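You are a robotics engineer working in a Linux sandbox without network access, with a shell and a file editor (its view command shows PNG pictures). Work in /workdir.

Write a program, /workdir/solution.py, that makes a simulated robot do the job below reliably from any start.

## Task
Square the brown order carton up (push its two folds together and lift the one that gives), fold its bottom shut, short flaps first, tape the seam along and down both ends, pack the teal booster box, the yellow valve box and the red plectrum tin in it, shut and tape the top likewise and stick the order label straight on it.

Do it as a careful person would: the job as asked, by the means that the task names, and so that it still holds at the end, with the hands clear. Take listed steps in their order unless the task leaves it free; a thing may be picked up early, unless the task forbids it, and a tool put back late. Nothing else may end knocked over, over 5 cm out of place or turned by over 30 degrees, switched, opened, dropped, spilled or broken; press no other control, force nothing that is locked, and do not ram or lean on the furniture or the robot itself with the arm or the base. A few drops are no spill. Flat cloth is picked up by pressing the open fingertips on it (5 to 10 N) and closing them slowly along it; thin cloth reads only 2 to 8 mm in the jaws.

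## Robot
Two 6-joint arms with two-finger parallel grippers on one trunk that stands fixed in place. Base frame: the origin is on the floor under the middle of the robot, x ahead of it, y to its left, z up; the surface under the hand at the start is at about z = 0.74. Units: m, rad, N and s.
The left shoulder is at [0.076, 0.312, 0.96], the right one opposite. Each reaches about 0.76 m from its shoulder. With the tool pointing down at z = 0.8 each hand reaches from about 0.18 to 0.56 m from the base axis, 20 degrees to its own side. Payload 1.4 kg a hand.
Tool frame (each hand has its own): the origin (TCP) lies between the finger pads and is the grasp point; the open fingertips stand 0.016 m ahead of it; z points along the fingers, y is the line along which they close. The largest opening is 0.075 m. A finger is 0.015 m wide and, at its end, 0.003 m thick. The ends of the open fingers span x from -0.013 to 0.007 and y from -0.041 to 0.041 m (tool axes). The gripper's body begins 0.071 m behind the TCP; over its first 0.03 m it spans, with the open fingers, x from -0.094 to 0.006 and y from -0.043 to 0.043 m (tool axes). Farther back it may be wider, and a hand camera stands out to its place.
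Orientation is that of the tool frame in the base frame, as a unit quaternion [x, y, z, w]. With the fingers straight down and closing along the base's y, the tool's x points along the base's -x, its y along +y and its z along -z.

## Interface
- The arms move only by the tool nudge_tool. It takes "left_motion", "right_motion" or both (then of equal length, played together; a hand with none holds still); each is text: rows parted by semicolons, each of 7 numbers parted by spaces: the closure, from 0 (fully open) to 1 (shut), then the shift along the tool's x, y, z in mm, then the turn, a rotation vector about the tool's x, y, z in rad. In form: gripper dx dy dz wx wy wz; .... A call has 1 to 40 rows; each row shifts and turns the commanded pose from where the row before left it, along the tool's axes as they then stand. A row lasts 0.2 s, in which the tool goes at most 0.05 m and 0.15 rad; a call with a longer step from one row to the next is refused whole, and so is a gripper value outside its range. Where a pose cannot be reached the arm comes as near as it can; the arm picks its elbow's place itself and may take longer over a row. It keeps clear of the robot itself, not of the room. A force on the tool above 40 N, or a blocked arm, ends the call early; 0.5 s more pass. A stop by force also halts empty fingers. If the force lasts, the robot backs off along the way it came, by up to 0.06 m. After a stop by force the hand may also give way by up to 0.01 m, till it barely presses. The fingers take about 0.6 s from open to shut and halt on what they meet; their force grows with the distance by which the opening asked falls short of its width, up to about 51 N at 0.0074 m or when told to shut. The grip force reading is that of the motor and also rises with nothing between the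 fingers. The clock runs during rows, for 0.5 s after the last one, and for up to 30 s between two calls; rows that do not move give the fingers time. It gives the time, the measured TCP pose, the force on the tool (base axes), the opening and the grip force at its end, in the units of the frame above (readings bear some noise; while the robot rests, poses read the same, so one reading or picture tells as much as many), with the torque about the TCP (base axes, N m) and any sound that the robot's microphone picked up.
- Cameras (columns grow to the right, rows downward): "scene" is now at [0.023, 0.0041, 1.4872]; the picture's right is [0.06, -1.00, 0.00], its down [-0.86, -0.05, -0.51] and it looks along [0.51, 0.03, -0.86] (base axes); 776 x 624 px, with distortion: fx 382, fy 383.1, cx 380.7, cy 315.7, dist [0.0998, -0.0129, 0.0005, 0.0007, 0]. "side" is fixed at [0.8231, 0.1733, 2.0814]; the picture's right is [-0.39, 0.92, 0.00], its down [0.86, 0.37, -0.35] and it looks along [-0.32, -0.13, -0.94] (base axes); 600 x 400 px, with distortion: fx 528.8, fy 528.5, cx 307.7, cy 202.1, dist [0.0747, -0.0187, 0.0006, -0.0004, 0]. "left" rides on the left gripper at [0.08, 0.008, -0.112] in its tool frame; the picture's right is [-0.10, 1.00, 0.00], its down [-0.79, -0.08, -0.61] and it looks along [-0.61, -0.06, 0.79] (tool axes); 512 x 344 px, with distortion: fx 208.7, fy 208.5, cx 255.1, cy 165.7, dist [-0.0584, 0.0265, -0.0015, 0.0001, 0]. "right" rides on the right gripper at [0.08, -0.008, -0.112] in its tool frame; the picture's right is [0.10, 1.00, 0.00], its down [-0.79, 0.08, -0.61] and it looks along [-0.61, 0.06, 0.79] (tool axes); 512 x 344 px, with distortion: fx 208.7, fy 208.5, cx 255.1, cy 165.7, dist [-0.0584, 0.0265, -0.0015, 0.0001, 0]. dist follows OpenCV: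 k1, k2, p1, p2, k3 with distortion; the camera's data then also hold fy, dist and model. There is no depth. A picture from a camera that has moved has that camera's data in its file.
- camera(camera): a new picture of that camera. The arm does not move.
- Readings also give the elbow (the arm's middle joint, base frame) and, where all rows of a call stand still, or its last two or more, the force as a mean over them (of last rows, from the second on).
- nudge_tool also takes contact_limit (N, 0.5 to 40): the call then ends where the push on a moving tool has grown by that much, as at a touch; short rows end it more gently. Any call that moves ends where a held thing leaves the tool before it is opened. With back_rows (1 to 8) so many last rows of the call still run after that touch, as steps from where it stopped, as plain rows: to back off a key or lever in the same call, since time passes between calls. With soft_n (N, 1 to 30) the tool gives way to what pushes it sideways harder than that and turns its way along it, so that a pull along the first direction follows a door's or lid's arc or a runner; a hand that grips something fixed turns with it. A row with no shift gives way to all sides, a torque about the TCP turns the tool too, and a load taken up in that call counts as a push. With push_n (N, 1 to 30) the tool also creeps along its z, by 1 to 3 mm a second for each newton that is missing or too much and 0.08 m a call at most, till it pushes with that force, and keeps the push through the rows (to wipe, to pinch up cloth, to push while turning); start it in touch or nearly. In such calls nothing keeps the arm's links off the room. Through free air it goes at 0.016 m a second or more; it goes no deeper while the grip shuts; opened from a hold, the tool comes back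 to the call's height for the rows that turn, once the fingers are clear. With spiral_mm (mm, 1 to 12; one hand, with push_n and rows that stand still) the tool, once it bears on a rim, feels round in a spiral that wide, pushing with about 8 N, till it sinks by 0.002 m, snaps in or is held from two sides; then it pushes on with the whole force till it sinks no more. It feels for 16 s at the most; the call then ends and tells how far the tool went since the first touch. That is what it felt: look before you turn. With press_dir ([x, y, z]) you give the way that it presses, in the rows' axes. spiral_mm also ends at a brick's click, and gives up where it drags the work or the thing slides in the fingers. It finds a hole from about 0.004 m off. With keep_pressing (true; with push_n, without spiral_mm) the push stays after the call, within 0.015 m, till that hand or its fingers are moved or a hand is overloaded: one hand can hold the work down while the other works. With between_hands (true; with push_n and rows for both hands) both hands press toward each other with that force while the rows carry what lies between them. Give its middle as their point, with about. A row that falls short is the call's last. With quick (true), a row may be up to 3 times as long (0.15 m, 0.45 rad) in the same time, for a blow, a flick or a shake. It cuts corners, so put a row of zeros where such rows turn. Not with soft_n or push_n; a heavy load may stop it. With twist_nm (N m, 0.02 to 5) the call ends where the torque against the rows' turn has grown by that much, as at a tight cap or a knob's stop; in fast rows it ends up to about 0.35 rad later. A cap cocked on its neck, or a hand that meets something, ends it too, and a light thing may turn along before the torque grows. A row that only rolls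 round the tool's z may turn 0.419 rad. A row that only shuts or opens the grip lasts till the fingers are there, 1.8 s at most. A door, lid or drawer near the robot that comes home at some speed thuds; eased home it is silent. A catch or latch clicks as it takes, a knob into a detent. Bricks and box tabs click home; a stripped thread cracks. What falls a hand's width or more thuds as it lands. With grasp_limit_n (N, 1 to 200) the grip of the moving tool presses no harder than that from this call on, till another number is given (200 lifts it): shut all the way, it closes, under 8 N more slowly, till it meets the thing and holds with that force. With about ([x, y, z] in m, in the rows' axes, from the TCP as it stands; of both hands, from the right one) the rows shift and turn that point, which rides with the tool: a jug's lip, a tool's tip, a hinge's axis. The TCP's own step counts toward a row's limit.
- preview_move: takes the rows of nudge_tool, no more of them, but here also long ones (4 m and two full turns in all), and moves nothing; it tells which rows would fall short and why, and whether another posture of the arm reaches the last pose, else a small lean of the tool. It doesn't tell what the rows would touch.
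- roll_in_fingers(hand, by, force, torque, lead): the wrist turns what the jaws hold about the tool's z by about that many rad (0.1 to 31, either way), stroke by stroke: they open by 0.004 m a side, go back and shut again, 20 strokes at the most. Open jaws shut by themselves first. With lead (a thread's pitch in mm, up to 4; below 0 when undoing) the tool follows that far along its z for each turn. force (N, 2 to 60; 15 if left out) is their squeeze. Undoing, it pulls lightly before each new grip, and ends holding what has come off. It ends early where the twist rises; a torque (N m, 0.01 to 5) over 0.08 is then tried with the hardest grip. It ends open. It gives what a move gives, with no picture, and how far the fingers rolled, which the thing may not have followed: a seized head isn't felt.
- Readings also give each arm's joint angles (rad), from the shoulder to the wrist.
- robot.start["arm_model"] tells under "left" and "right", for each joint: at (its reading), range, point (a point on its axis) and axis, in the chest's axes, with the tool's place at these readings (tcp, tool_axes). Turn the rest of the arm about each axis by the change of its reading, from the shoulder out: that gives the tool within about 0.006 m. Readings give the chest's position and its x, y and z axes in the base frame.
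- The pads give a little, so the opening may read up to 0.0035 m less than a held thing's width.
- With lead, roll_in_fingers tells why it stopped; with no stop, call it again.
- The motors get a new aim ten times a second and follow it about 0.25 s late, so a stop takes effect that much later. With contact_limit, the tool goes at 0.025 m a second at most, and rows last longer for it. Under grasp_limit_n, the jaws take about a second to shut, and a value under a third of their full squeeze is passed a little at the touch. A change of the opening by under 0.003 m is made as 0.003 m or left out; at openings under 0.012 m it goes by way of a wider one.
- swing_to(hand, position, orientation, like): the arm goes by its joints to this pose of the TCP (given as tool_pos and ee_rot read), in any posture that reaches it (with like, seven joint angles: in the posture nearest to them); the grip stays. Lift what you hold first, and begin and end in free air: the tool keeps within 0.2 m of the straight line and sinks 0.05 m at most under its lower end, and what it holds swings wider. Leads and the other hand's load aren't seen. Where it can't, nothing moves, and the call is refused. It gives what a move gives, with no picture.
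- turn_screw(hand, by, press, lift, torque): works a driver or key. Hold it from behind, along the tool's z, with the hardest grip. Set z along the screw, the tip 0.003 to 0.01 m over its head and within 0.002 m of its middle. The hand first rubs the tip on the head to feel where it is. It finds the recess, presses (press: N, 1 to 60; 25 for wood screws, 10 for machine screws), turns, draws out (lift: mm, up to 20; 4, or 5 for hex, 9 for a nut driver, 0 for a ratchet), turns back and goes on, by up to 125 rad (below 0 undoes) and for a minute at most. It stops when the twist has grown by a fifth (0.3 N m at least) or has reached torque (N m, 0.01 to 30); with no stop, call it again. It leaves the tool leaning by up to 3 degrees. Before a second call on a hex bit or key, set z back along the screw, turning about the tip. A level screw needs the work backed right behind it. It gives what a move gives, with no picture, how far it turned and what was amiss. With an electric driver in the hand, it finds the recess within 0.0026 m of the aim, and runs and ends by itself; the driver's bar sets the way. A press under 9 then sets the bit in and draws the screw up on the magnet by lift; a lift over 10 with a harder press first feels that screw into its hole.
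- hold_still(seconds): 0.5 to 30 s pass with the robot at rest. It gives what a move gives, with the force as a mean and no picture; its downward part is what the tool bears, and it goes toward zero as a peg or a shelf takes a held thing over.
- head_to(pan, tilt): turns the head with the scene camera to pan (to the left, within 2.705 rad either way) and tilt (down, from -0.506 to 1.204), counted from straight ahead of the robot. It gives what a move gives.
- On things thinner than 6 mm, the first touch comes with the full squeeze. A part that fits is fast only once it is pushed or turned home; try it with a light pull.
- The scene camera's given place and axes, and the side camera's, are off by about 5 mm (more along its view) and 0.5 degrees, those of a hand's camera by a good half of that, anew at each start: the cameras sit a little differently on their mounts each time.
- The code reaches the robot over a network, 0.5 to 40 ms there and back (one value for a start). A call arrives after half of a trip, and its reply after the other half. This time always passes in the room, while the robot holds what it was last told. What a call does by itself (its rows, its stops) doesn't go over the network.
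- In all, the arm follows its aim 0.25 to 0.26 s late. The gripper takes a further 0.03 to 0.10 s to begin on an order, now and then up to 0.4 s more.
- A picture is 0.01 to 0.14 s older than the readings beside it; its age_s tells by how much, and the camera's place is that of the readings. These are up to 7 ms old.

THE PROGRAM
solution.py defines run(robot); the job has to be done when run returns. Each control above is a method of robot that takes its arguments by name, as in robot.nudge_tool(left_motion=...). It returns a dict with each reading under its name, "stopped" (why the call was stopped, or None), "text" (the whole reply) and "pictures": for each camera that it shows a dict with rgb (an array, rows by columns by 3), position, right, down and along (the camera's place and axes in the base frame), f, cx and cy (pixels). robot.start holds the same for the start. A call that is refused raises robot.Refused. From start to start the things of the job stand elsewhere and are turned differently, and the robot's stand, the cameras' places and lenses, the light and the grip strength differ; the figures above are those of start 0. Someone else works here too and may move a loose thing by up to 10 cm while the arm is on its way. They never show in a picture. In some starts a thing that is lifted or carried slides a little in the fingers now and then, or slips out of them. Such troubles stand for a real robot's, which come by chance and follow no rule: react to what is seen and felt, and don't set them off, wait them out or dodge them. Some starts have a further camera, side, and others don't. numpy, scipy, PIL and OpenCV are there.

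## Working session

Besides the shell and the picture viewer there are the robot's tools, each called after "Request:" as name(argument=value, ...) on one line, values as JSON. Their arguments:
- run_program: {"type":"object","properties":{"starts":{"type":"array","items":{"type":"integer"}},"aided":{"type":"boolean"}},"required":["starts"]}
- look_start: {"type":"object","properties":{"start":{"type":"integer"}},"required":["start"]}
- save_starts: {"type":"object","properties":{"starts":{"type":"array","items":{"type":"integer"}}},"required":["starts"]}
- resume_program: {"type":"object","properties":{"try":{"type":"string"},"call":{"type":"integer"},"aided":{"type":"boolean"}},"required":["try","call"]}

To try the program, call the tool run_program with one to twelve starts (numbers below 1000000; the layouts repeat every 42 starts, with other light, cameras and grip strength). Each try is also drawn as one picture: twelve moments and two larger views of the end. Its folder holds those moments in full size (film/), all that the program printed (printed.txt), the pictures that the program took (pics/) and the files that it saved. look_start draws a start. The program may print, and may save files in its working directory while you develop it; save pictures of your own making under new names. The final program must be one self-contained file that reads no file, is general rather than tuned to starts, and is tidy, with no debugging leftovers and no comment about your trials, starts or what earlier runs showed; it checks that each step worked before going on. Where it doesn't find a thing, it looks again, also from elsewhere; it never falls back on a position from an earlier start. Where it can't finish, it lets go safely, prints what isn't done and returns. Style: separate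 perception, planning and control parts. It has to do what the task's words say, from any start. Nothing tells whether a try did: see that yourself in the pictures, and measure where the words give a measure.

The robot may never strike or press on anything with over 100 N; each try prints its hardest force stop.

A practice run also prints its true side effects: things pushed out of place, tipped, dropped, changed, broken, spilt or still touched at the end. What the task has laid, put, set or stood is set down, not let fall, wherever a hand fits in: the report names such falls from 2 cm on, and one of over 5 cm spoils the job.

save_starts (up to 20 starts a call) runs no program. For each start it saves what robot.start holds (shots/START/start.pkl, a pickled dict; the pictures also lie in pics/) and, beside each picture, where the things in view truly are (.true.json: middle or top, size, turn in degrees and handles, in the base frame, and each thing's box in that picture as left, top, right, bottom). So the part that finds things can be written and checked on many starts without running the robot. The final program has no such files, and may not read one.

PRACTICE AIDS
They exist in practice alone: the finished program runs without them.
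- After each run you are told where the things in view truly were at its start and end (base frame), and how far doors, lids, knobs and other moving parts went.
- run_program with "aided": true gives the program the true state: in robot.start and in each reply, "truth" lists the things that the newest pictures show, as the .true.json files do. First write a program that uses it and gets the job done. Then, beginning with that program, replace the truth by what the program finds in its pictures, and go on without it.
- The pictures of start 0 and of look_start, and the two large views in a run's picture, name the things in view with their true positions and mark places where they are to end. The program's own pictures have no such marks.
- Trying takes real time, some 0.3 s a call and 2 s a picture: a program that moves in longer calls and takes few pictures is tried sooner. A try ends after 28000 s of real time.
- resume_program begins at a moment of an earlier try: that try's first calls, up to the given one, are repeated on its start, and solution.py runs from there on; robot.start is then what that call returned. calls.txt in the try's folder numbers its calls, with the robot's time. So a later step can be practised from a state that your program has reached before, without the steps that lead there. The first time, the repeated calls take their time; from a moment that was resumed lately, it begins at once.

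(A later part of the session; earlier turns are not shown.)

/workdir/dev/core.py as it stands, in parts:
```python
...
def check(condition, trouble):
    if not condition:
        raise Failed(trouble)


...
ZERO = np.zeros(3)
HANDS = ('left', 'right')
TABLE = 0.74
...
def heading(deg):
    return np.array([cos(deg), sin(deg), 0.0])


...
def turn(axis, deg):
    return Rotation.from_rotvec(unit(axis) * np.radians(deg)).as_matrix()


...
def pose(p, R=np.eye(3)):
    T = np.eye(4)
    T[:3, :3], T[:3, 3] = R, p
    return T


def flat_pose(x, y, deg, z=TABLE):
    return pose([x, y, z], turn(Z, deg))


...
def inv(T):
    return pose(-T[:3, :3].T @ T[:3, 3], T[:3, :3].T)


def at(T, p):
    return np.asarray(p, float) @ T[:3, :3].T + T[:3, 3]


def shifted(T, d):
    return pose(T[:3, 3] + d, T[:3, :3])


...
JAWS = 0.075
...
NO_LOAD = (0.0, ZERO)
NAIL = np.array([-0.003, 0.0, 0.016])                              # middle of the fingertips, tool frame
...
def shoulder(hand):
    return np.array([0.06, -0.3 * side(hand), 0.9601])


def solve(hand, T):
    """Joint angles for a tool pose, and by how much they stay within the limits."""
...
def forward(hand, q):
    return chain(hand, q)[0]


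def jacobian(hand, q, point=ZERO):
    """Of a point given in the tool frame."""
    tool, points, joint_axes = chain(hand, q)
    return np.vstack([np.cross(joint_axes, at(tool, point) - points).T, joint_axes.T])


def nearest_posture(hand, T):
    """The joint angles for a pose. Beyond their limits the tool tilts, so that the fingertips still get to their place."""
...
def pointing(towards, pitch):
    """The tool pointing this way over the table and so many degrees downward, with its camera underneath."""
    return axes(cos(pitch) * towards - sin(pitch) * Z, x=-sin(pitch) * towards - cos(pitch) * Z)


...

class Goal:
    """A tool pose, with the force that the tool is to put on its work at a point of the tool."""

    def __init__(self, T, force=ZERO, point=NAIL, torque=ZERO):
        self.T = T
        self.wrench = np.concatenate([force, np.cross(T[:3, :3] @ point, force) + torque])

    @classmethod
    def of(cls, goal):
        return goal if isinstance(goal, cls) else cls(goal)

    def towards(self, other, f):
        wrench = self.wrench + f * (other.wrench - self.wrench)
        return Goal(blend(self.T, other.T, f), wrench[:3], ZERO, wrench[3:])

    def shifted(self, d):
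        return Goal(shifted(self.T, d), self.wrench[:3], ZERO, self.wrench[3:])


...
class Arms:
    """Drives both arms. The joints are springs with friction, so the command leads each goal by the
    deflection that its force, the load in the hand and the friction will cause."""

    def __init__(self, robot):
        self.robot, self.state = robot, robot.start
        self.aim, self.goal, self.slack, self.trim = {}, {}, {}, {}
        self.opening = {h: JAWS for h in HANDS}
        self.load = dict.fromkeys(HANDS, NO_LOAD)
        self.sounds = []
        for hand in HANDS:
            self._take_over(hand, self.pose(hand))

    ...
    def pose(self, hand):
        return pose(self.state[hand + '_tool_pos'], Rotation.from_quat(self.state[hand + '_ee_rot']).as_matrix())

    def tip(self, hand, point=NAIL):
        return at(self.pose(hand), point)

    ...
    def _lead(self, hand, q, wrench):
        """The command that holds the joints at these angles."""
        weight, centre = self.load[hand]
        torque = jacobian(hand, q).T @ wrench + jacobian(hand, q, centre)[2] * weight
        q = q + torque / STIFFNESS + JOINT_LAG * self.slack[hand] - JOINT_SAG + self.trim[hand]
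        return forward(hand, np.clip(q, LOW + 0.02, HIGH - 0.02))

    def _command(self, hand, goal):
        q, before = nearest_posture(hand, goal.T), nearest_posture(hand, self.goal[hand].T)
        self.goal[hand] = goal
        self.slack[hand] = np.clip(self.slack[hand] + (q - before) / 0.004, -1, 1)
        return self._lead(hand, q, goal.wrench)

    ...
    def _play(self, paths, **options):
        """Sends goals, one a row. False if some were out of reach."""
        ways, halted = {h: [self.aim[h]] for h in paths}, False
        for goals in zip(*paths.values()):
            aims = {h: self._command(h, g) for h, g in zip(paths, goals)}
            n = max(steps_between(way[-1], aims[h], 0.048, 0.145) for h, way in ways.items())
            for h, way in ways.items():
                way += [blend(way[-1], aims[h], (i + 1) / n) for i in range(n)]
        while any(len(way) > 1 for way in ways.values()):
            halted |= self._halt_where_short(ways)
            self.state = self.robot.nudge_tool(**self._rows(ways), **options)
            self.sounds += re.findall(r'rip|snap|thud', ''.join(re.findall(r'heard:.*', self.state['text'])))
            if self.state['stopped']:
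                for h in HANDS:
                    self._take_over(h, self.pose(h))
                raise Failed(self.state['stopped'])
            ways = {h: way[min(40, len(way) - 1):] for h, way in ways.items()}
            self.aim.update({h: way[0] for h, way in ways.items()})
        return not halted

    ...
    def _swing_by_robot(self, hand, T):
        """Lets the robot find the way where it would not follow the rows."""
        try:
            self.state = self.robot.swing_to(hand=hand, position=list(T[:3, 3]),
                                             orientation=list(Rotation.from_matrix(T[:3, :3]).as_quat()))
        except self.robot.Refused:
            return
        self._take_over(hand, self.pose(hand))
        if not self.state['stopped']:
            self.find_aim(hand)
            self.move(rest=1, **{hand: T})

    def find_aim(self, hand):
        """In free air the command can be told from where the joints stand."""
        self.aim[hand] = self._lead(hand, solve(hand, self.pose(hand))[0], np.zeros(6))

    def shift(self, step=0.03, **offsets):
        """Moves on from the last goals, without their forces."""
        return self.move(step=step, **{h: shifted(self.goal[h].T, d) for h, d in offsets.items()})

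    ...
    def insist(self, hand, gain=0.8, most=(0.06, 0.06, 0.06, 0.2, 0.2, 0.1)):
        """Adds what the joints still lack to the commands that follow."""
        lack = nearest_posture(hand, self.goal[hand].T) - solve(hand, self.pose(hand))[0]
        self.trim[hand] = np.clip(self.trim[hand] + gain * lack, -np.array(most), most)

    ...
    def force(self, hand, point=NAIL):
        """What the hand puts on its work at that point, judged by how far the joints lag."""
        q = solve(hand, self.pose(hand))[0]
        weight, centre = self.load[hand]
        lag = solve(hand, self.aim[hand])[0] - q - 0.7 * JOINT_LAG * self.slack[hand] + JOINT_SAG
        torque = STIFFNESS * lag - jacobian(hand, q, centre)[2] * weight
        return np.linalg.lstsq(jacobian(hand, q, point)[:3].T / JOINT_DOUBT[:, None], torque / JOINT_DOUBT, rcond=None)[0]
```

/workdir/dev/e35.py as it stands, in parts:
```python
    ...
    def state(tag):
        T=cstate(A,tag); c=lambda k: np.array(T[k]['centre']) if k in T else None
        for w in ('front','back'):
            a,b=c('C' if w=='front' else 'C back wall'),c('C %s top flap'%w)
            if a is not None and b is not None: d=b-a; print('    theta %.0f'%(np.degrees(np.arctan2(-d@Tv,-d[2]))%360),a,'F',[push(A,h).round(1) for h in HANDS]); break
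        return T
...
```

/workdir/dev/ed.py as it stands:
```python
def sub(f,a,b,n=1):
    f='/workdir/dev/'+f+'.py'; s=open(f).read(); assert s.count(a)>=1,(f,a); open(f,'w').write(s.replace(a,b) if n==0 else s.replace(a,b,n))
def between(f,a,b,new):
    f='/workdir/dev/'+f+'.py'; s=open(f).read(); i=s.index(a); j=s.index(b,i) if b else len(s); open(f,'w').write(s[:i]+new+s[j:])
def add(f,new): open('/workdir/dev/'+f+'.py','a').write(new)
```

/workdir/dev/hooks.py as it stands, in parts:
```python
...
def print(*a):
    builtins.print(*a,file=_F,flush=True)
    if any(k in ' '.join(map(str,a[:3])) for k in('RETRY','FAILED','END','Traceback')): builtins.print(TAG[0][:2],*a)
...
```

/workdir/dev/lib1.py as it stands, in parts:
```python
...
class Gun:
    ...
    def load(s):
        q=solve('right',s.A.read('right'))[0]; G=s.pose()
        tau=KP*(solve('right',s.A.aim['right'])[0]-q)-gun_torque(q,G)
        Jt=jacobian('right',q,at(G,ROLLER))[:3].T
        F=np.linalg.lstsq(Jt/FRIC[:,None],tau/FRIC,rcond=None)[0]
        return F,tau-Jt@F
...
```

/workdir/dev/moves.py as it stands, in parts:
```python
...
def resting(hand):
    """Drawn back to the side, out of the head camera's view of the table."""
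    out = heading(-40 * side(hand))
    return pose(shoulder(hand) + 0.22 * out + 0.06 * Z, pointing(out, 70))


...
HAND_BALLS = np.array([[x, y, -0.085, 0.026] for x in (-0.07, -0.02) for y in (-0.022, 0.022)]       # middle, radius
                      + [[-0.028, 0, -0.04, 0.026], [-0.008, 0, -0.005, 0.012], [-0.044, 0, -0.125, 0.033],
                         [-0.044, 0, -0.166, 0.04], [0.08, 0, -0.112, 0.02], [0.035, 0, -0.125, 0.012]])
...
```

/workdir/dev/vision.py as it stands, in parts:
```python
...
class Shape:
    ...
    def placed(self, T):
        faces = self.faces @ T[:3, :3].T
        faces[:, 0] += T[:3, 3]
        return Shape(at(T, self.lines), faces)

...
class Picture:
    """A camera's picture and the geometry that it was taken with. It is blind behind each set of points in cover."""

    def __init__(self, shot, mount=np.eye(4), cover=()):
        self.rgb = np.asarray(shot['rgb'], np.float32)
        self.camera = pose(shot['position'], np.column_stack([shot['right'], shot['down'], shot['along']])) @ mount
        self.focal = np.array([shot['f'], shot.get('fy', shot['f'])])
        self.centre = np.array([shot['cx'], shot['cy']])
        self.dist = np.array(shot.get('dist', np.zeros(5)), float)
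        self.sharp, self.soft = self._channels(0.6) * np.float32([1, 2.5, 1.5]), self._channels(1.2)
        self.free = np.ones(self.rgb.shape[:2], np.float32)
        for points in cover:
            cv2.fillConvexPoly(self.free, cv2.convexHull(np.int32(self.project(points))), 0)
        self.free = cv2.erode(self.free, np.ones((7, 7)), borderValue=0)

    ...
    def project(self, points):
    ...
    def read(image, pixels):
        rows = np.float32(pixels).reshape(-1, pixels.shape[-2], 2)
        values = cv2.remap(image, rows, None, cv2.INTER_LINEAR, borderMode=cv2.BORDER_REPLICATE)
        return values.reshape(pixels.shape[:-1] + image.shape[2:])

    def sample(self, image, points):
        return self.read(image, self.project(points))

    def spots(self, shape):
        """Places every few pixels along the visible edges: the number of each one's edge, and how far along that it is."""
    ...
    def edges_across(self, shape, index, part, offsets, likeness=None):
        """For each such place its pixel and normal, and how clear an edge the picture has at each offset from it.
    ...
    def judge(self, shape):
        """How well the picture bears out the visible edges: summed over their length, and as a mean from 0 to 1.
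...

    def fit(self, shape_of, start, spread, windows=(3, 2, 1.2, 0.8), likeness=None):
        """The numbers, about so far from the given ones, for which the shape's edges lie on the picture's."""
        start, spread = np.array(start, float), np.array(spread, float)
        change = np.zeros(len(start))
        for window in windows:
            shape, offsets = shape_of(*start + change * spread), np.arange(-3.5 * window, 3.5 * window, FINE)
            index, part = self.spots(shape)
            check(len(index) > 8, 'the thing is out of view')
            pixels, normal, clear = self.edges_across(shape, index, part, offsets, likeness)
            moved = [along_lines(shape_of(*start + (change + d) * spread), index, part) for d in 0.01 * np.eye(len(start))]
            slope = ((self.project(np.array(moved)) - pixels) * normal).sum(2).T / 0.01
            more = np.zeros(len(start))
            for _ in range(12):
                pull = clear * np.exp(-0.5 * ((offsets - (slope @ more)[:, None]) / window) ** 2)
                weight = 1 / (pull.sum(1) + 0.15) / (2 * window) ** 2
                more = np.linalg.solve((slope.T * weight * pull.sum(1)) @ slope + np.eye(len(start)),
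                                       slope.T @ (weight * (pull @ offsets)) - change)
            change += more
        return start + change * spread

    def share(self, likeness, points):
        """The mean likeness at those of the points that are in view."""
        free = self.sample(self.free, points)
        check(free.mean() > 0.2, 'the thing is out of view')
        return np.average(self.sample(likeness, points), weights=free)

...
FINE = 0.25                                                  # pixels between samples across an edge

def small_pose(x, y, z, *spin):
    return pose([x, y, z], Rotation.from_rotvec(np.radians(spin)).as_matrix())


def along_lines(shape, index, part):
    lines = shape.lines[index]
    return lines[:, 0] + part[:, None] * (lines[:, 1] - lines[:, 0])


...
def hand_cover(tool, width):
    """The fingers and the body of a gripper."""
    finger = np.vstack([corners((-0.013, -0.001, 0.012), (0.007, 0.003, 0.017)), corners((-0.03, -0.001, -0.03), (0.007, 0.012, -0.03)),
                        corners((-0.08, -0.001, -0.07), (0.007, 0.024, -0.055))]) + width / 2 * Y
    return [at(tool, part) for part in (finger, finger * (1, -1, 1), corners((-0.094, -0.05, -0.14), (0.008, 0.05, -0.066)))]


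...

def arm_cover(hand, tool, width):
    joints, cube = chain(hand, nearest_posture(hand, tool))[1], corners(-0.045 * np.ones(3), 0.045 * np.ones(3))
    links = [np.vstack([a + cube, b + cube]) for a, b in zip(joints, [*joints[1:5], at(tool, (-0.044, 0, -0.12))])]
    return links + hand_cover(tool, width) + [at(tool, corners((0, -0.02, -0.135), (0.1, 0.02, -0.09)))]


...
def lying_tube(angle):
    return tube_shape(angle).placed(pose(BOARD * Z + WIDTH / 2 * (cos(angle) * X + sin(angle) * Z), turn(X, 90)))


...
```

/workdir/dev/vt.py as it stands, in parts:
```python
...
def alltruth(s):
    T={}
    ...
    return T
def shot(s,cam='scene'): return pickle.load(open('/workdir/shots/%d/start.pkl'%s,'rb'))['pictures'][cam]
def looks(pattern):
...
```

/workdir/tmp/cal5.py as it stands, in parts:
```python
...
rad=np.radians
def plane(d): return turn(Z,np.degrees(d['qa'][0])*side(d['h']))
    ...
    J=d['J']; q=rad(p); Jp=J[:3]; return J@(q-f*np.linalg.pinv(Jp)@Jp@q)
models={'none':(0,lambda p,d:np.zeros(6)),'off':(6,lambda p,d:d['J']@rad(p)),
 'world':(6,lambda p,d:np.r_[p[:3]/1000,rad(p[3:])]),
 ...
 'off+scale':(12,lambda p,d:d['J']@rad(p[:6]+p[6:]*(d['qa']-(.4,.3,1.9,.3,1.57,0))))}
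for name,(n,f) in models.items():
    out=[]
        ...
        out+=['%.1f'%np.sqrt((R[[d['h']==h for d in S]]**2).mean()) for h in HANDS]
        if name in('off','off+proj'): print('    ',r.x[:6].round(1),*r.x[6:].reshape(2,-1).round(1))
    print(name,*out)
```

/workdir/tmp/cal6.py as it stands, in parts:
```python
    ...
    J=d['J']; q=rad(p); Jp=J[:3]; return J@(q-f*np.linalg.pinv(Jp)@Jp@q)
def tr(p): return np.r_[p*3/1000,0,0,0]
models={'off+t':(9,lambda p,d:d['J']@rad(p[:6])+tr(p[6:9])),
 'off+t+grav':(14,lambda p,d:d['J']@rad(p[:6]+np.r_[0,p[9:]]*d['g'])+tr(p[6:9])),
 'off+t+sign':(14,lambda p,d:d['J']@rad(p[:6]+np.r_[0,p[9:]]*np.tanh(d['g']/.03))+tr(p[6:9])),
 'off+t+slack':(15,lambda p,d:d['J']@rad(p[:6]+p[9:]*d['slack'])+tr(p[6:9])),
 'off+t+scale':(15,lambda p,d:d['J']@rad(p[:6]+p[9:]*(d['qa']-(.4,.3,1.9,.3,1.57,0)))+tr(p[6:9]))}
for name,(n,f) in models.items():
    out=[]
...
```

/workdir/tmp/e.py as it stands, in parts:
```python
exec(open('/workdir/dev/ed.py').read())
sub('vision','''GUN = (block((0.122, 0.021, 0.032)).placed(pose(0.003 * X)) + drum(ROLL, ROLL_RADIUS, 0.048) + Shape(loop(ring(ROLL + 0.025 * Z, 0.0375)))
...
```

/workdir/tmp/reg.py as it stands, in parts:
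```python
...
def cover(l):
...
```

```bash
cd /workdir; python3 - <<'E'
s=open('/workdir/tmp/cal5.py').read()
i=s.index("models={"); j=s.index("for name,(n,f)")
s=s[:i]+'''def tr(p): return np.r_[p*3/1000,0,0,0]
def link(d,k):
    q=d['qa']; a=[0,q[1],q[1]+q[2]-np.pi/2,q[1]+q[2]+q[3]-np.pi][k]; return plane(d)@turn(Y,np.degrees(a))
models={'base':(9,lambda p,d:d['J']@rad(p[:6])+tr(p[6:9]))}
for k in range(4): models['link%d'%k]=(9,lambda p,d,k=k:d['J']@rad(p[:6])+tr(link(d,k)@p[6:9]))
models['base+tilt']=(11,lambda p,d:d['J']@rad(p[:6])+tr(p[6:9])+np.r_[np.cross(rad(np.r_[p[9:],0]),at(d['T'],NAIL)-shoulder(d['h'])),rad(np.r_[p[9:],0])])
'''+s[j:].replace("in('off','off+proj')","in('link0','base+tilt')").replace("'%.1f'","'%.2f'")
open('/workdir/tmp/cal7.py','w').write(s)
E
python3 tmp/cal7.py
```

```text
base 1.20 1.43 1.14 1.59 1.03 1.23 1.23 1.14
     [ 6.6  4.4  0.   0.1 -0.   0.6] [-0.4  0.6 -7.5  0.3 -0.1  0.   1.3  0.1  0.2 -0.5  1.9 -0.1 -1.  -0.2 -0.5] [-1.1  0.7 -2.1  0.2 -0.1 -0.1 -0.8 -0.6  1.4  2.8  0.2 -2.4  2.1 -0.1  0.5]
     [-6.5 -2.   0.  -0.2 -0.3 -0.8] [ 1.3 -0.8 -0.9  0.3 -0.3  0.  -1.6  0.3  0.3 -0.3 -1.3 -1.9  0.5 -0.6  1. ] [ 3.1  0.5 -6.9  0.1 -0.  -0.   0.7  0.6 -0.5 -4.6 -0.6 -0.3 -3.1 -0.3  0.1]
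     [ 6.7  2.1  0.  -0.  -0.1  0.6] [-3.1  0.2  3.2 -0.3 -0.5  0.   1.  -0.2  0.9 -1.3  2.5 -2.3 -1.1 -1.9  1.1] [-2.8  0.1  0.6 -0.4  0.1 -0.  -0.8  0.1  2.1  0.4 -0.4 -2.6  1.5  1.1  3.6]
     [-0.  -2.8  0.  -0.  -0.2 -1. ] [-2.6 -3.3  1.9 -0.4 -0.4  0.1 -1.5  0.5  0.8  0.1 -0.9 -3.6  0.9 -1.   0.9] [ 0.   3.3 -3.4  0.  -0.1 -0.1  0.7  0.9 -0.3 -2.9  0.  -2.3 -2.1  0.7  0.9]
link0 1.19 1.57 1.14 1.60 0.92 1.30 1.23 1.13
link1 1.21 1.52 1.11 1.67 0.97 1.28 1.22 1.20
link2 1.15 1.56 1.13 1.60 0.93 1.29 1.23 1.17
link3 1.18 1.53 1.12 1.67 0.99 1.21 1.23 1.19
     [ 0.2  0.  -0.  -0.   0.  -0. ] [-0.6  0.7 -6.5  0.4 -0.1  0.   0.8 -0.1  0.4 -0.5  1.7  0.1  0.4  0.5 -0.3  0.4 -0.3] [ 0.1  0.2 -6.   0.1 -0.1 -0.  -0.1 -0.3  1.2  3.1  0.1 -2.3  5.6  0.7 -1.1  0.1 -0.3]
     [-0.2 -0.   0.  -0.   0.  -0.1] [ 1.5 -1.  -1.6  0.3 -0.3  0.  -0.8  0.2  0.2 -0.3 -1.5 -1.7 -1.1  0.3 -0.   0.2 -0.4] [ 2.7 -0.1 -1.9 -0.1 -0.1  0.   0.1  0.1  0.5 -5.1 -0.6 -0.1 -6.  -0.5  1.3 -0.6 -0.5]
     [ 0.1 -0.   0.  -0.  -0.   0. ] [-2.7  0.3  3.4 -0.2 -0.6  0.   0.6 -0.5  1.  -0.9  2.4 -2.1 -0.1 -1.5  0.5  0.2 -0.3] [-1.8  0.7 -3.2 -0.4 -0.  -0.  -0.3  0.8  1.2  1.5 -0.6 -2.6  4.   0.9  0.4  0.  -1. ]
     [-0.1  0.   0.   0.  -0.  -0. ] [-2.2 -3.3 -0.2 -0.2 -0.4  0.1 -0.3  0.8  0.4  0.6 -1.1 -3.2  2.   0.2 -1.3  0.  -0.9] [-1.   3.3 -0.2  0.  -0.1 -0.1 -0.2  0.4  0.3 -3.2 -0.2 -2.3 -3.8  0.7  1.7 -0.4 -0.3]
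base+tilt 1.18 1.43 1.11 1.54 1.03 1.17 1.18 1.11
```

```bash
cd /workdir
cat > tmp/cal8.py <<'E'
exec(open('/workdir/dev/vt.py').read()); exec(open('/workdir/dev/plan.py').read()); exec(open('/workdir/dev/moves.py').read())
fits={'left':[[.7,0,.4,-.5,1.9,-.1,.5,.6,-.2],[-1,.3,.2,-.2,-1.3,-2,-1.2,-.2,.7],[.6,-.3,.9,-.9,2.5,-2.2,0,-1.4,1],[-.5,.6,.5,.4,-1,-3.4,2.2,0,.1]],
 'right':[[-.2,-.4,1.2,3,.1,-2.4,5.7,.9,-.5],[-.1,0,.4,-5,-.4,-.4,-6,-.6,1.6],[-.4,.1,1.5,1.2,-.6,-2.8,4.3,1.2,1.9],[-.4,.7,.2,-3.2,0,-2.5,-3.7,.8,2.1]]}
for h in HANDS:
    out=[]
    for x,y,z,yaw in itertools.product(np.arange(.25,.56,.05),np.arange(-.3,.31,.1),(.76,.85,.95),(-90,-45,0,45,90)):
        T=pose((x,y,z),pointing(heading(yaw),90)); q,m=solve(h,T)
        if m>0:
            e=np.array([jacobian(h,q)[:3]@np.radians(p[:6])*1000+3*np.array(p[6:]) for p in fits[h]]); out.append((round(np.sqrt((e**2).sum(1).mean()),1),round(x,2),round(y,2),z,yaw,q.round(2).tolist()))
    print(h,*sorted(out)[:3],sep='\n')
sh={h:shot(0,h) for h in HANDS}; st=pickle.load(open('/workdir/shots/0/start.pkl','rb'))
K={h:inv(pose(st[h+'_tool_pos'],Rotation.from_quat(st[h+'_ee_rot']).as_matrix()))@Picture(sh[h]).camera for h in HANDS}
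rng=np.random.default_rng(2); cand=[]
while len(cand)<260:
    q=np.round(rng.uniform((-.2,-.5,.8,-1,.4,-1.8),(1.,1.,2.6,1.3,2.7,1.8)),1)
    T=forward('right',q); p=at(T,NAIL); B=at(T,HAND_BALLS[:,:3])
    if not(.87<p[2]<1.05 and .28<p[0]<.48 and -.25<p[1]<.1) or B[:,2].min()<.88 or B[:,0].min()<.23 or B[:,0].max()>.5: continue
    c=at(T,(.08,0,-.112)); d=T[:3,:3]@(-.5,0,.86)
    if d[2]>-.55 or np.linalg.norm(c+d*(TABLE-c[2])/d[2]-(.43,0,.74))>.16: continue
    cand.append(q)
blanks=[]
for s in (0,1,3,4,11,31,41,10):
    c=alltruth(s)['C']; blanks.append(lying_tube(2).placed(flat_pose(*c['centre'][:2],c['yaw'])))
P0={h:Picture(sh[h],cover=hand_cover(Picture(sh[h]).camera@inv(K[h]),.075)) for h in HANDS}
def cam(h,q,p): return shifted(forward(h,q+np.radians(p[:6])),p[6:9]/1000)@K[h]@small_pose(*p[9:12]/1000,*p[12:])
H=np.zeros((len(cand),2,len(blanks),15,15))
for i,q in enumerate(cand):
    for j,h in enumerate(HANDS):
        P=P0[h]; cams=[cam(h,q,e) for e in .1*np.eye(15)]
        for k,S in enumerate(blanks):
            P.camera=cam(h,q,np.zeros(15)); ix,part=P.spots(S)
            if len(ix)<20: continue
            pts=along_lines(S,ix,part); px=P.project(pts); al=P.project(along_lines(S,ix,part+.01))-px; n=(al/np.linalg.norm(al,axis=1,keepdims=True))[:,::-1]*(1,-1); sl=[]
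            for C in cams: P.camera=C; sl.append(((P.project(pts)-px)*n).sum(1)/.1)
            sl=np.array(sl); H[i,j,k]=sl@sl.T*.6/2.5**2
job={h:[] for h in HANDS}
for l in pickle.load(open('/workdir/runs/080_start41/log.pkl','rb')):
    if 'goal' in l:
        for h in HANDS:
            T=l['goal'][h][0]
            if at(T,NAIL)[0]>.3 and at(T,NAIL)[2]<.98: job[h].append(np.c_[jacobian(h,nearest_posture(h,T),NAIL)[:3]*17.45,np.eye(3),np.zeros((3,6))])
Q=np.array([np.mean([J.T@J for J in job[h]],0) for h in HANDS])
pickle.dump((cand,H,Q),open('/workdir/tmp/des.pkl','wb'))
E
time python3 tmp/cal8.py
cat > tmp/cal9.py <<'E'
exec(open('/workdir/dev/vt.py').read()); exec(open('/workdir/dev/plan.py').read()); exec(open('/workdir/dev/moves.py').read())
cand,H,Q=pickle.load(open('/workdir/tmp/des.pkl','rb')); cand=np.array(cand)
pr=np.diag(1/np.array([.7,.5,.7,2.5,1.8,2.5,12,6,5,2.5,2.5,4,.3,.3,.3])**2)
def score(A): return np.sqrt(np.einsum('...hkij,hji->...hk',np.linalg.inv(A),Q))
for n in (4,6,8):
    pick=[]
    for it in range(3*n):
        if len(pick)==n: pick.pop(0)
        s=score(pr+H[pick].sum(0)+H); s=(s**2).mean((1,2)); s[pick]=1e9; pick.append(s.argmin())
    print(n,score(pr+H[pick].sum(0)).round(1).tolist())
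    if n==6:
        rest=solve('right',resting('right'))[0]
        def cost(o):
            W=[rest,*cand[list(o)],rest]; low=min(at(forward('right',a+(b-a)*f),HAND_BALLS[:,:3])[:,2].min() for a,b in zip(W,W[1:]) for f in (.25,.5,.75))
            return sum(abs(a-b).max() for a,b in zip(W,W[1:]))+200*max(0,.875-low),low
        o=min(itertools.permutations(pick),key=cost); print(cost(o))
        for k in o: print(cand[k].tolist(),at(forward('right',cand[k]),NAIL),forward('right',cand[k])[:3,2])
E
python3 tmp/cal9.py
```

```text
left
(np.float64(4.2), np.float64(0.3), np.float64(0.3), 0.85, -45, [0.11, 0.14, 2.22, 0.78, 1.57, -0.67])
(np.float64(4.2), np.float64(0.3), np.float64(0.3), 0.85, 0, [-0.0, 0.18, 2.17, 0.79, 1.57, -0.0])
(np.float64(4.2), np.float64(0.3), np.float64(0.3), 0.95, 0, [-0.0, 0.05, 1.89, 1.2, 1.57, -0.0])
right
(np.float64(1.4), np.float64(0.4), np.float64(-0.3), 0.85, 45, [0.08, 0.48, 1.75, 0.91, 1.57, -0.7])
(np.float64(1.4), np.float64(0.45), np.float64(-0.3), 0.76, 45, [0.07, 0.82, 1.58, 0.74, 1.57, -0.71])
(np.float64(1.4), np.float64(0.5), np.float64(-0.3), 0.76, 45, [0.07, 1.0, 1.23, 0.91, 1.57, -0.72])
4 [[1.5, 1.7, 1.5, 2.0, 2.1, 1.6, 1.8, 1.8], [1.3, 1.4, 2.0, 1.4, 1.8, 1.8, 1.8, 1.5]]
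6 [[1.0, 1.1, 1.0, 1.3, 1.5, 1.0, 1.0, 1.3], [0.9, 0.9, 1.1, 1.0, 1.2, 1.2, 1.2, 1.0]]
(np.float64(8.660531075283066), np.float64(0.8736880031275733))
[0.2, 0.4, 1.7, 0.9, 1.3, 0.2] [ 0.401 -0.173  0.881] [ 0.08   0.289 -0.954]
[0.3, 0.7, 1.7, 0.4, 0.6, 1.4] [ 0.43  -0.004  0.884] [-0.063  0.844 -0.532]
[0.6, 0.1, 2.4, -0.1, 1.7, 1.6] [ 0.395 -0.05   0.871] [ 0.626  0.272 -0.731]
[0.9, 0.6, 1.1, 1.2, 1.8, 1.2] [0.354 0.064 0.95 ] [ 0.323  0.041 -0.946]
[1.0, 0.7, 1.6, 1.0, 2.5, -0.1] [ 0.371 -0.091  0.872] [ 0.623 -0.512 -0.591]
[0.5, 0.3, 1.8, 0.9, 1.2, -1.3] [ 0.367 -0.099  0.883] [-0.058  0.381 -0.923]
8 [[0.9, 0.9, 0.8, 1.1, 1.1, 0.8, 0.9, 1.1], [0.8, 0.8, 0.9, 0.9, 1.0, 0.9, 1.0, 0.9]]
real	0m19.185s
user	0m19.111s
sys	0m0.133s
```

```bash
cd /workdir; mkdir -p old; cp dev/{core,vision,eyes,plan,moves,steps,hooks,things}.py old/; cat > tmp/ed1.py <<'E'
exec(open('/workdir/dev/ed.py').read())
sub('core','''class Goal:
''','''class Misreading:
    """How an arm's readings are off: by an angle in each joint, and by a shift. In the arm's usual posture the two
    nearly cancel at the TCP. The numbers are the six angles in degrees, and what is left there."""
    USUAL = np.array([0.0, 0.45, 1.8, 0.9, 1.57, 0.0])
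    DOUBT = (0.7, 0.5, 0.7, 2.5, 1.8, 2.5, 0.005, 0.004, 0.004)

    def __init__(self, hand, numbers=np.zeros(9)):
        self.hand, self.angles = hand, np.radians(numbers[:6])
        self.shift = numbers[6:9] - jacobian(hand, self.USUAL)[:3] @ self.angles

    def _bent(self, T, angles):
        q = solve(self.hand, T)[0]
        return forward(self.hand, q + angles) @ inv(forward(self.hand, q)) @ T

    def true(self, reading):
        return shifted(self._bent(reading, self.angles), self.shift)

    def reading(self, T):
        return self._bent(shifted(T, -self.shift), -self.angles)


class Goal:
''')
between('core','''    """Drives both arms.''','''    def tip(self''','''    """Drives both arms. The joints are springs with friction, so the command leads each goal by the deflection that its
    force, the load in the hand and the friction will cause. Goals are true poses; aims are as the robot reads them."""

    def __init__(self, robot):
        self.robot, self.state = robot, robot.start
        self.misreading = {h: Misreading(h) for h in HANDS}
        self.aim, self.goal, self.slack, self.trim = {}, {}, {}, {}
        self.opening = {h: JAWS for h in HANDS}
        self.load = dict.fromkeys(HANDS, NO_LOAD)
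        self.sounds = []
        for hand in HANDS:
            self._take_over(hand)

    def _take_over(self, hand):
        self.aim[hand], self.goal[hand] = self.reading(hand), Goal(self.pose(hand))
        self.slack[hand], self.trim[hand] = np.zeros(6), np.zeros(6)

    def reading(self, hand):
        return pose(self.state[hand + '_tool_pos'], Rotation.from_quat(self.state[hand + '_ee_rot']).as_matrix())

    def joints(self, hand):
        return solve(hand, self.reading(hand))[0]

    def pose(self, hand):
        return self.misreading[hand].true(self.reading(hand))

    def _posture(self, hand, goal):
        return nearest_posture(hand, self.misreading[hand].reading(goal.T))

''')
sub('core','q, before = nearest_posture(hand, goal.T), nearest_posture(hand, self.goal[hand].T)','q, before = self._posture(hand, goal), self._posture(hand, self.goal[hand])')
sub('core','self._take_over(h, self.pose(h))','self._take_over(h)')
sub('core','''        try:
            self.state = self.robot.swing_to(hand=hand, position=list(T[:3, 3]),
                                             orientation=list(Rotation.from_matrix(T[:3, :3]).as_quat()))''','''        end = self.misreading[hand].reading(T)
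        try:
            self.state = self.robot.swing_to(hand=hand, position=list(end[:3, 3]),
                                             orientation=list(Rotation.from_matrix(end[:3, :3]).as_quat()))''')
sub('core','self._take_over(hand, self.pose(hand))','self._take_over(hand)')
sub('core','self._lead(hand, solve(hand, self.pose(hand))[0], np.zeros(6))','self._lead(hand, self.joints(hand), np.zeros(6))')
sub('core','lack = nearest_posture(hand, self.goal[hand].T) - solve(hand, self.pose(hand))[0]','lack = self._posture(hand, self.goal[hand]) - self.joints(hand)')
sub('core','q = solve(hand, self.pose(hand))[0]','q = self.joints(hand)')

sub('vision','def __init__(self, shot, mount=np.eye(4), cover=()):','def __init__(self, shot, mount=np.eye(4), cover=(), carrier=np.eye(4)):')
sub('vision',"self.camera = pose(shot['position']","self.camera = carrier @ pose(shot['position']")
sub('vision','''that it was taken with. It is blind behind each set of points in cover."""''','''that it was taken with. Its given pose is corrected for how it sits on its
    mount, and for where its carrier really is. It is blind behind each set of points in cover."""''')
between('vision','    def fit(self, shape_of','    def share(self','''    def pulls(self, shapes, offsets, likeness):
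        """For places on the first shape's edges: how far off the other shapes' are, and the picture's edges there."""
        index, part = self.spots(shapes[0])
        check(len(index) > 8, 'the thing is out of view')
        pixels, normal, clear = self.edges_across(shapes[0], index, part, offsets, likeness)
        moved = self.project(np.array([along_lines(shape, index, part) for shape in shapes[1:]]))
        return ((moved - pixels) * normal).sum(2).T, clear

    def fit(self, shape_of, start, spread, windows=(3, 2, 1.2, 0.8), likeness=None):
        return fit_edges([(self, shape_of, likeness)], start, spread, windows)

''')
sub('vision','''def small_pose(''','''def fit_edges(views, start, spread, windows):
    """The numbers, about so far from the given ones, for which each view's shape has its edges on its picture's."""
    start, spread = np.array(start, float), np.array(spread, float)
    change, nudges = np.zeros(len(start)), np.eye(len(start) + 1, len(start), -1) * 0.01
    for window in windows:
        offsets, more = np.arange(-3.5 * window, 3.5 * window, FINE), np.zeros(len(start))
        moves, clear = map(np.vstack, zip(*(picture.pulls([shape_of(*start + (change + d) * spread) for d in nudges], offsets, likeness)
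                                            for picture, shape_of, likeness in views)))
        slope = moves / 0.01
        for _ in range(12):
            pull = clear * np.exp(-0.5 * ((offsets - (slope @ more)[:, None]) / window) ** 2)
            weight = 1 / (pull.sum(1) + 0.15) / (2 * window) ** 2
            more = np.linalg.solve((slope.T * weight * pull.sum(1)) @ slope + np.eye(len(start)),
                                   slope.T @ (weight * (pull @ offsets)) - change)
        change += more
    return start + change * spread


def small_pose(''')
sub('vision','''def arm_cover(''','''def find_misreading(hand, sights, shape):
    """How an arm's readings are off and how its camera sits, from its pictures of a shape whose place is known.
    A sight is a picture and the tool's reading. Also tells how well the pictures agree then."""
    def seen(picture, reading, *numbers):
        carrier = Misreading(hand, numbers[:9]).true(reading) @ inv(reading)
        return shape.placed(picture.camera @ inv(carrier @ picture.camera @ small_pose(*numbers[9:])))

    def outline_fits(numbers):
        return sum(picture.sample(picture.near_edge * picture.free, along_lines(view(*numbers), *spots)).sum()
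                   for (picture, view, _), spots in zip(views, outlines))

    views = [(picture, functools.partial(seen, picture, reading), None) for picture, reading in sights if len(picture.spots(shape)[0]) > 40]
    check(len(views) > 2, 'the hand does not see the carton')
    outlines = [picture.spots(shape) for picture, *_ in views]
    wrists = itertools.product(np.arange(-7, 7.1, 1.75), np.arange(-4.5, 4.6, 1.5), np.arange(-6, 6.1, 2))
    start = max((np.r_[ZERO, wrist, np.zeros(9)] for wrist in wrists), key=outline_fits)
    numbers = fit_edges(views, start, (*Misreading.DOUBT, 0.0025, 0.0025, 0.004, 0.3, 0.3, 0.3), (6, 4, 3, 2, 1.5, 1))
    return numbers[:9], small_pose(*numbers[9:]), np.mean([picture.judge(view(*numbers))[1] for picture, view, _ in views])


def arm_cover(''')
E
python3 tmp/ed1.py; cat > tmp/cal10.py <<'E'
exec(open('/workdir/dev/vt.py').read())
def tool(s,h): return pose(s[h+'_tool_pos'],Rotation.from_quat(s[h+'_ee_rot']).as_matrix())
G=collections.defaultdict(list)
for l in looks('081*'):
    if l['what']=='cal': T=tool(l['state'],l['cam']); G[l['run'],l['cam']].append((Picture(l['shot'],cover=hand_cover(T,.075)),T)); G[l['run']]=lying_tube(2).placed(l['args'][3])
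job={h:[] for h in HANDS}
for l in pickle.load(open('/workdir/runs/080_start41/log.pkl','rb')):
    if 'goal' in l:
        for h in HANDS:
            T=l['goal'][h][0]
            if at(T,NAIL)[0]>.3 and at(T,NAIL)[2]<.98: job[h].append(T)
def tips(h,n): M=Misreading(h,n); return np.array([at(M.true(T),NAIL) for T in job[h][::3]])*1000
for k,S in G.items():
    if isinstance(k,str): continue
    h=k[1]; t=time.time(); n,M,sup=find_misreading(h,S[:12],G[k[0]]); ref=tips(h,n); d=np.linalg.norm(ref-tips(h,np.zeros(9)),axis=1)
    print(k[0][9:],h[0],n[:6].round(1),(n[6:]*1000).round(),(M[:3,3]*1000).round(),'%.2f'%sup,'corr %.1f max %.1f'%(d.mean(),d.max()),'%.1fs'%(time.time()-t),end=' | ')
    for sub in (S[:12:2],S[1:12:2]):
        n2,M2,s2=find_misreading(h,sub,G[k[0]]); print('%.1f %.2f'%(np.linalg.norm(tips(h,n2)-ref,axis=1).mean(),s2),end=', ')
    print()
E
python3 tmp/cal10.py
```

```text
0 l [ 0.7  0.2  0.1 -0.2  1.9 -0.4] [ 3.  3. -2.] [ 2.  4. -6.] 0.74 corr 6.3 max 9.7 6.7s | 4.1 0.75, 2.4 0.75, 
0 r [-0.1 -0.7  1.1  3.5  0.  -2.1] [-0.  0. -1.] [ 1.  4. -5.] 0.66 corr 11.9 max 24.1 5.2s | 2.3 0.66, 1.6 0.71, 
31 l [-0.6 -0.2 -0.1  0.3 -1.4 -1.4] [-1.  5. -0.] [-3. -1. -1.] 0.69 corr 7.1 max 10.1 6.5s | 2.9 0.73, 1.6 0.69, 
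31 r [-0.1  0.4  0.3 -5.5 -0.5 -0.1] [-0. -4. -1.] [ 2. -1. -2.] 0.70 corr 14.3 max 31.8 6.9s | 1.7 0.73, 2.2 0.73, 
4 l [ 0.1  0.3  0.3 -0.9  2.3 -2.5] [-2.  3. -1.] [-1.  1.  3.] 0.77 corr 6.0 max 10.8 7.5s | 0.9 0.78, 0.9 0.77, 
4 r [-0.1 -0.1  1.7  1.4 -0.7 -2.7] [1. 1. 1.] [ 0.  3. -1.] 0.69 corr 6.9 max 13.1 7.1s | 1.7 0.71, 1.6 0.72, 
7 l [-0.2  1.2  0.6  0.2 -1.  -3.3] [ 4.  2. -5.] [-2.  0. -0.] 0.65 corr 11.2 max 16.0 5.9s | 3.7 0.70, 5.1 0.68, 
7 r [-0.6  0.3 -0.1 -2.8 -0.2 -2.6] [-1. -2. -2.] [ 3.  1. -1.] 0.73 corr 5.9 max 15.1 7.5s | 1.4 0.75, 1.1 0.73, 
```

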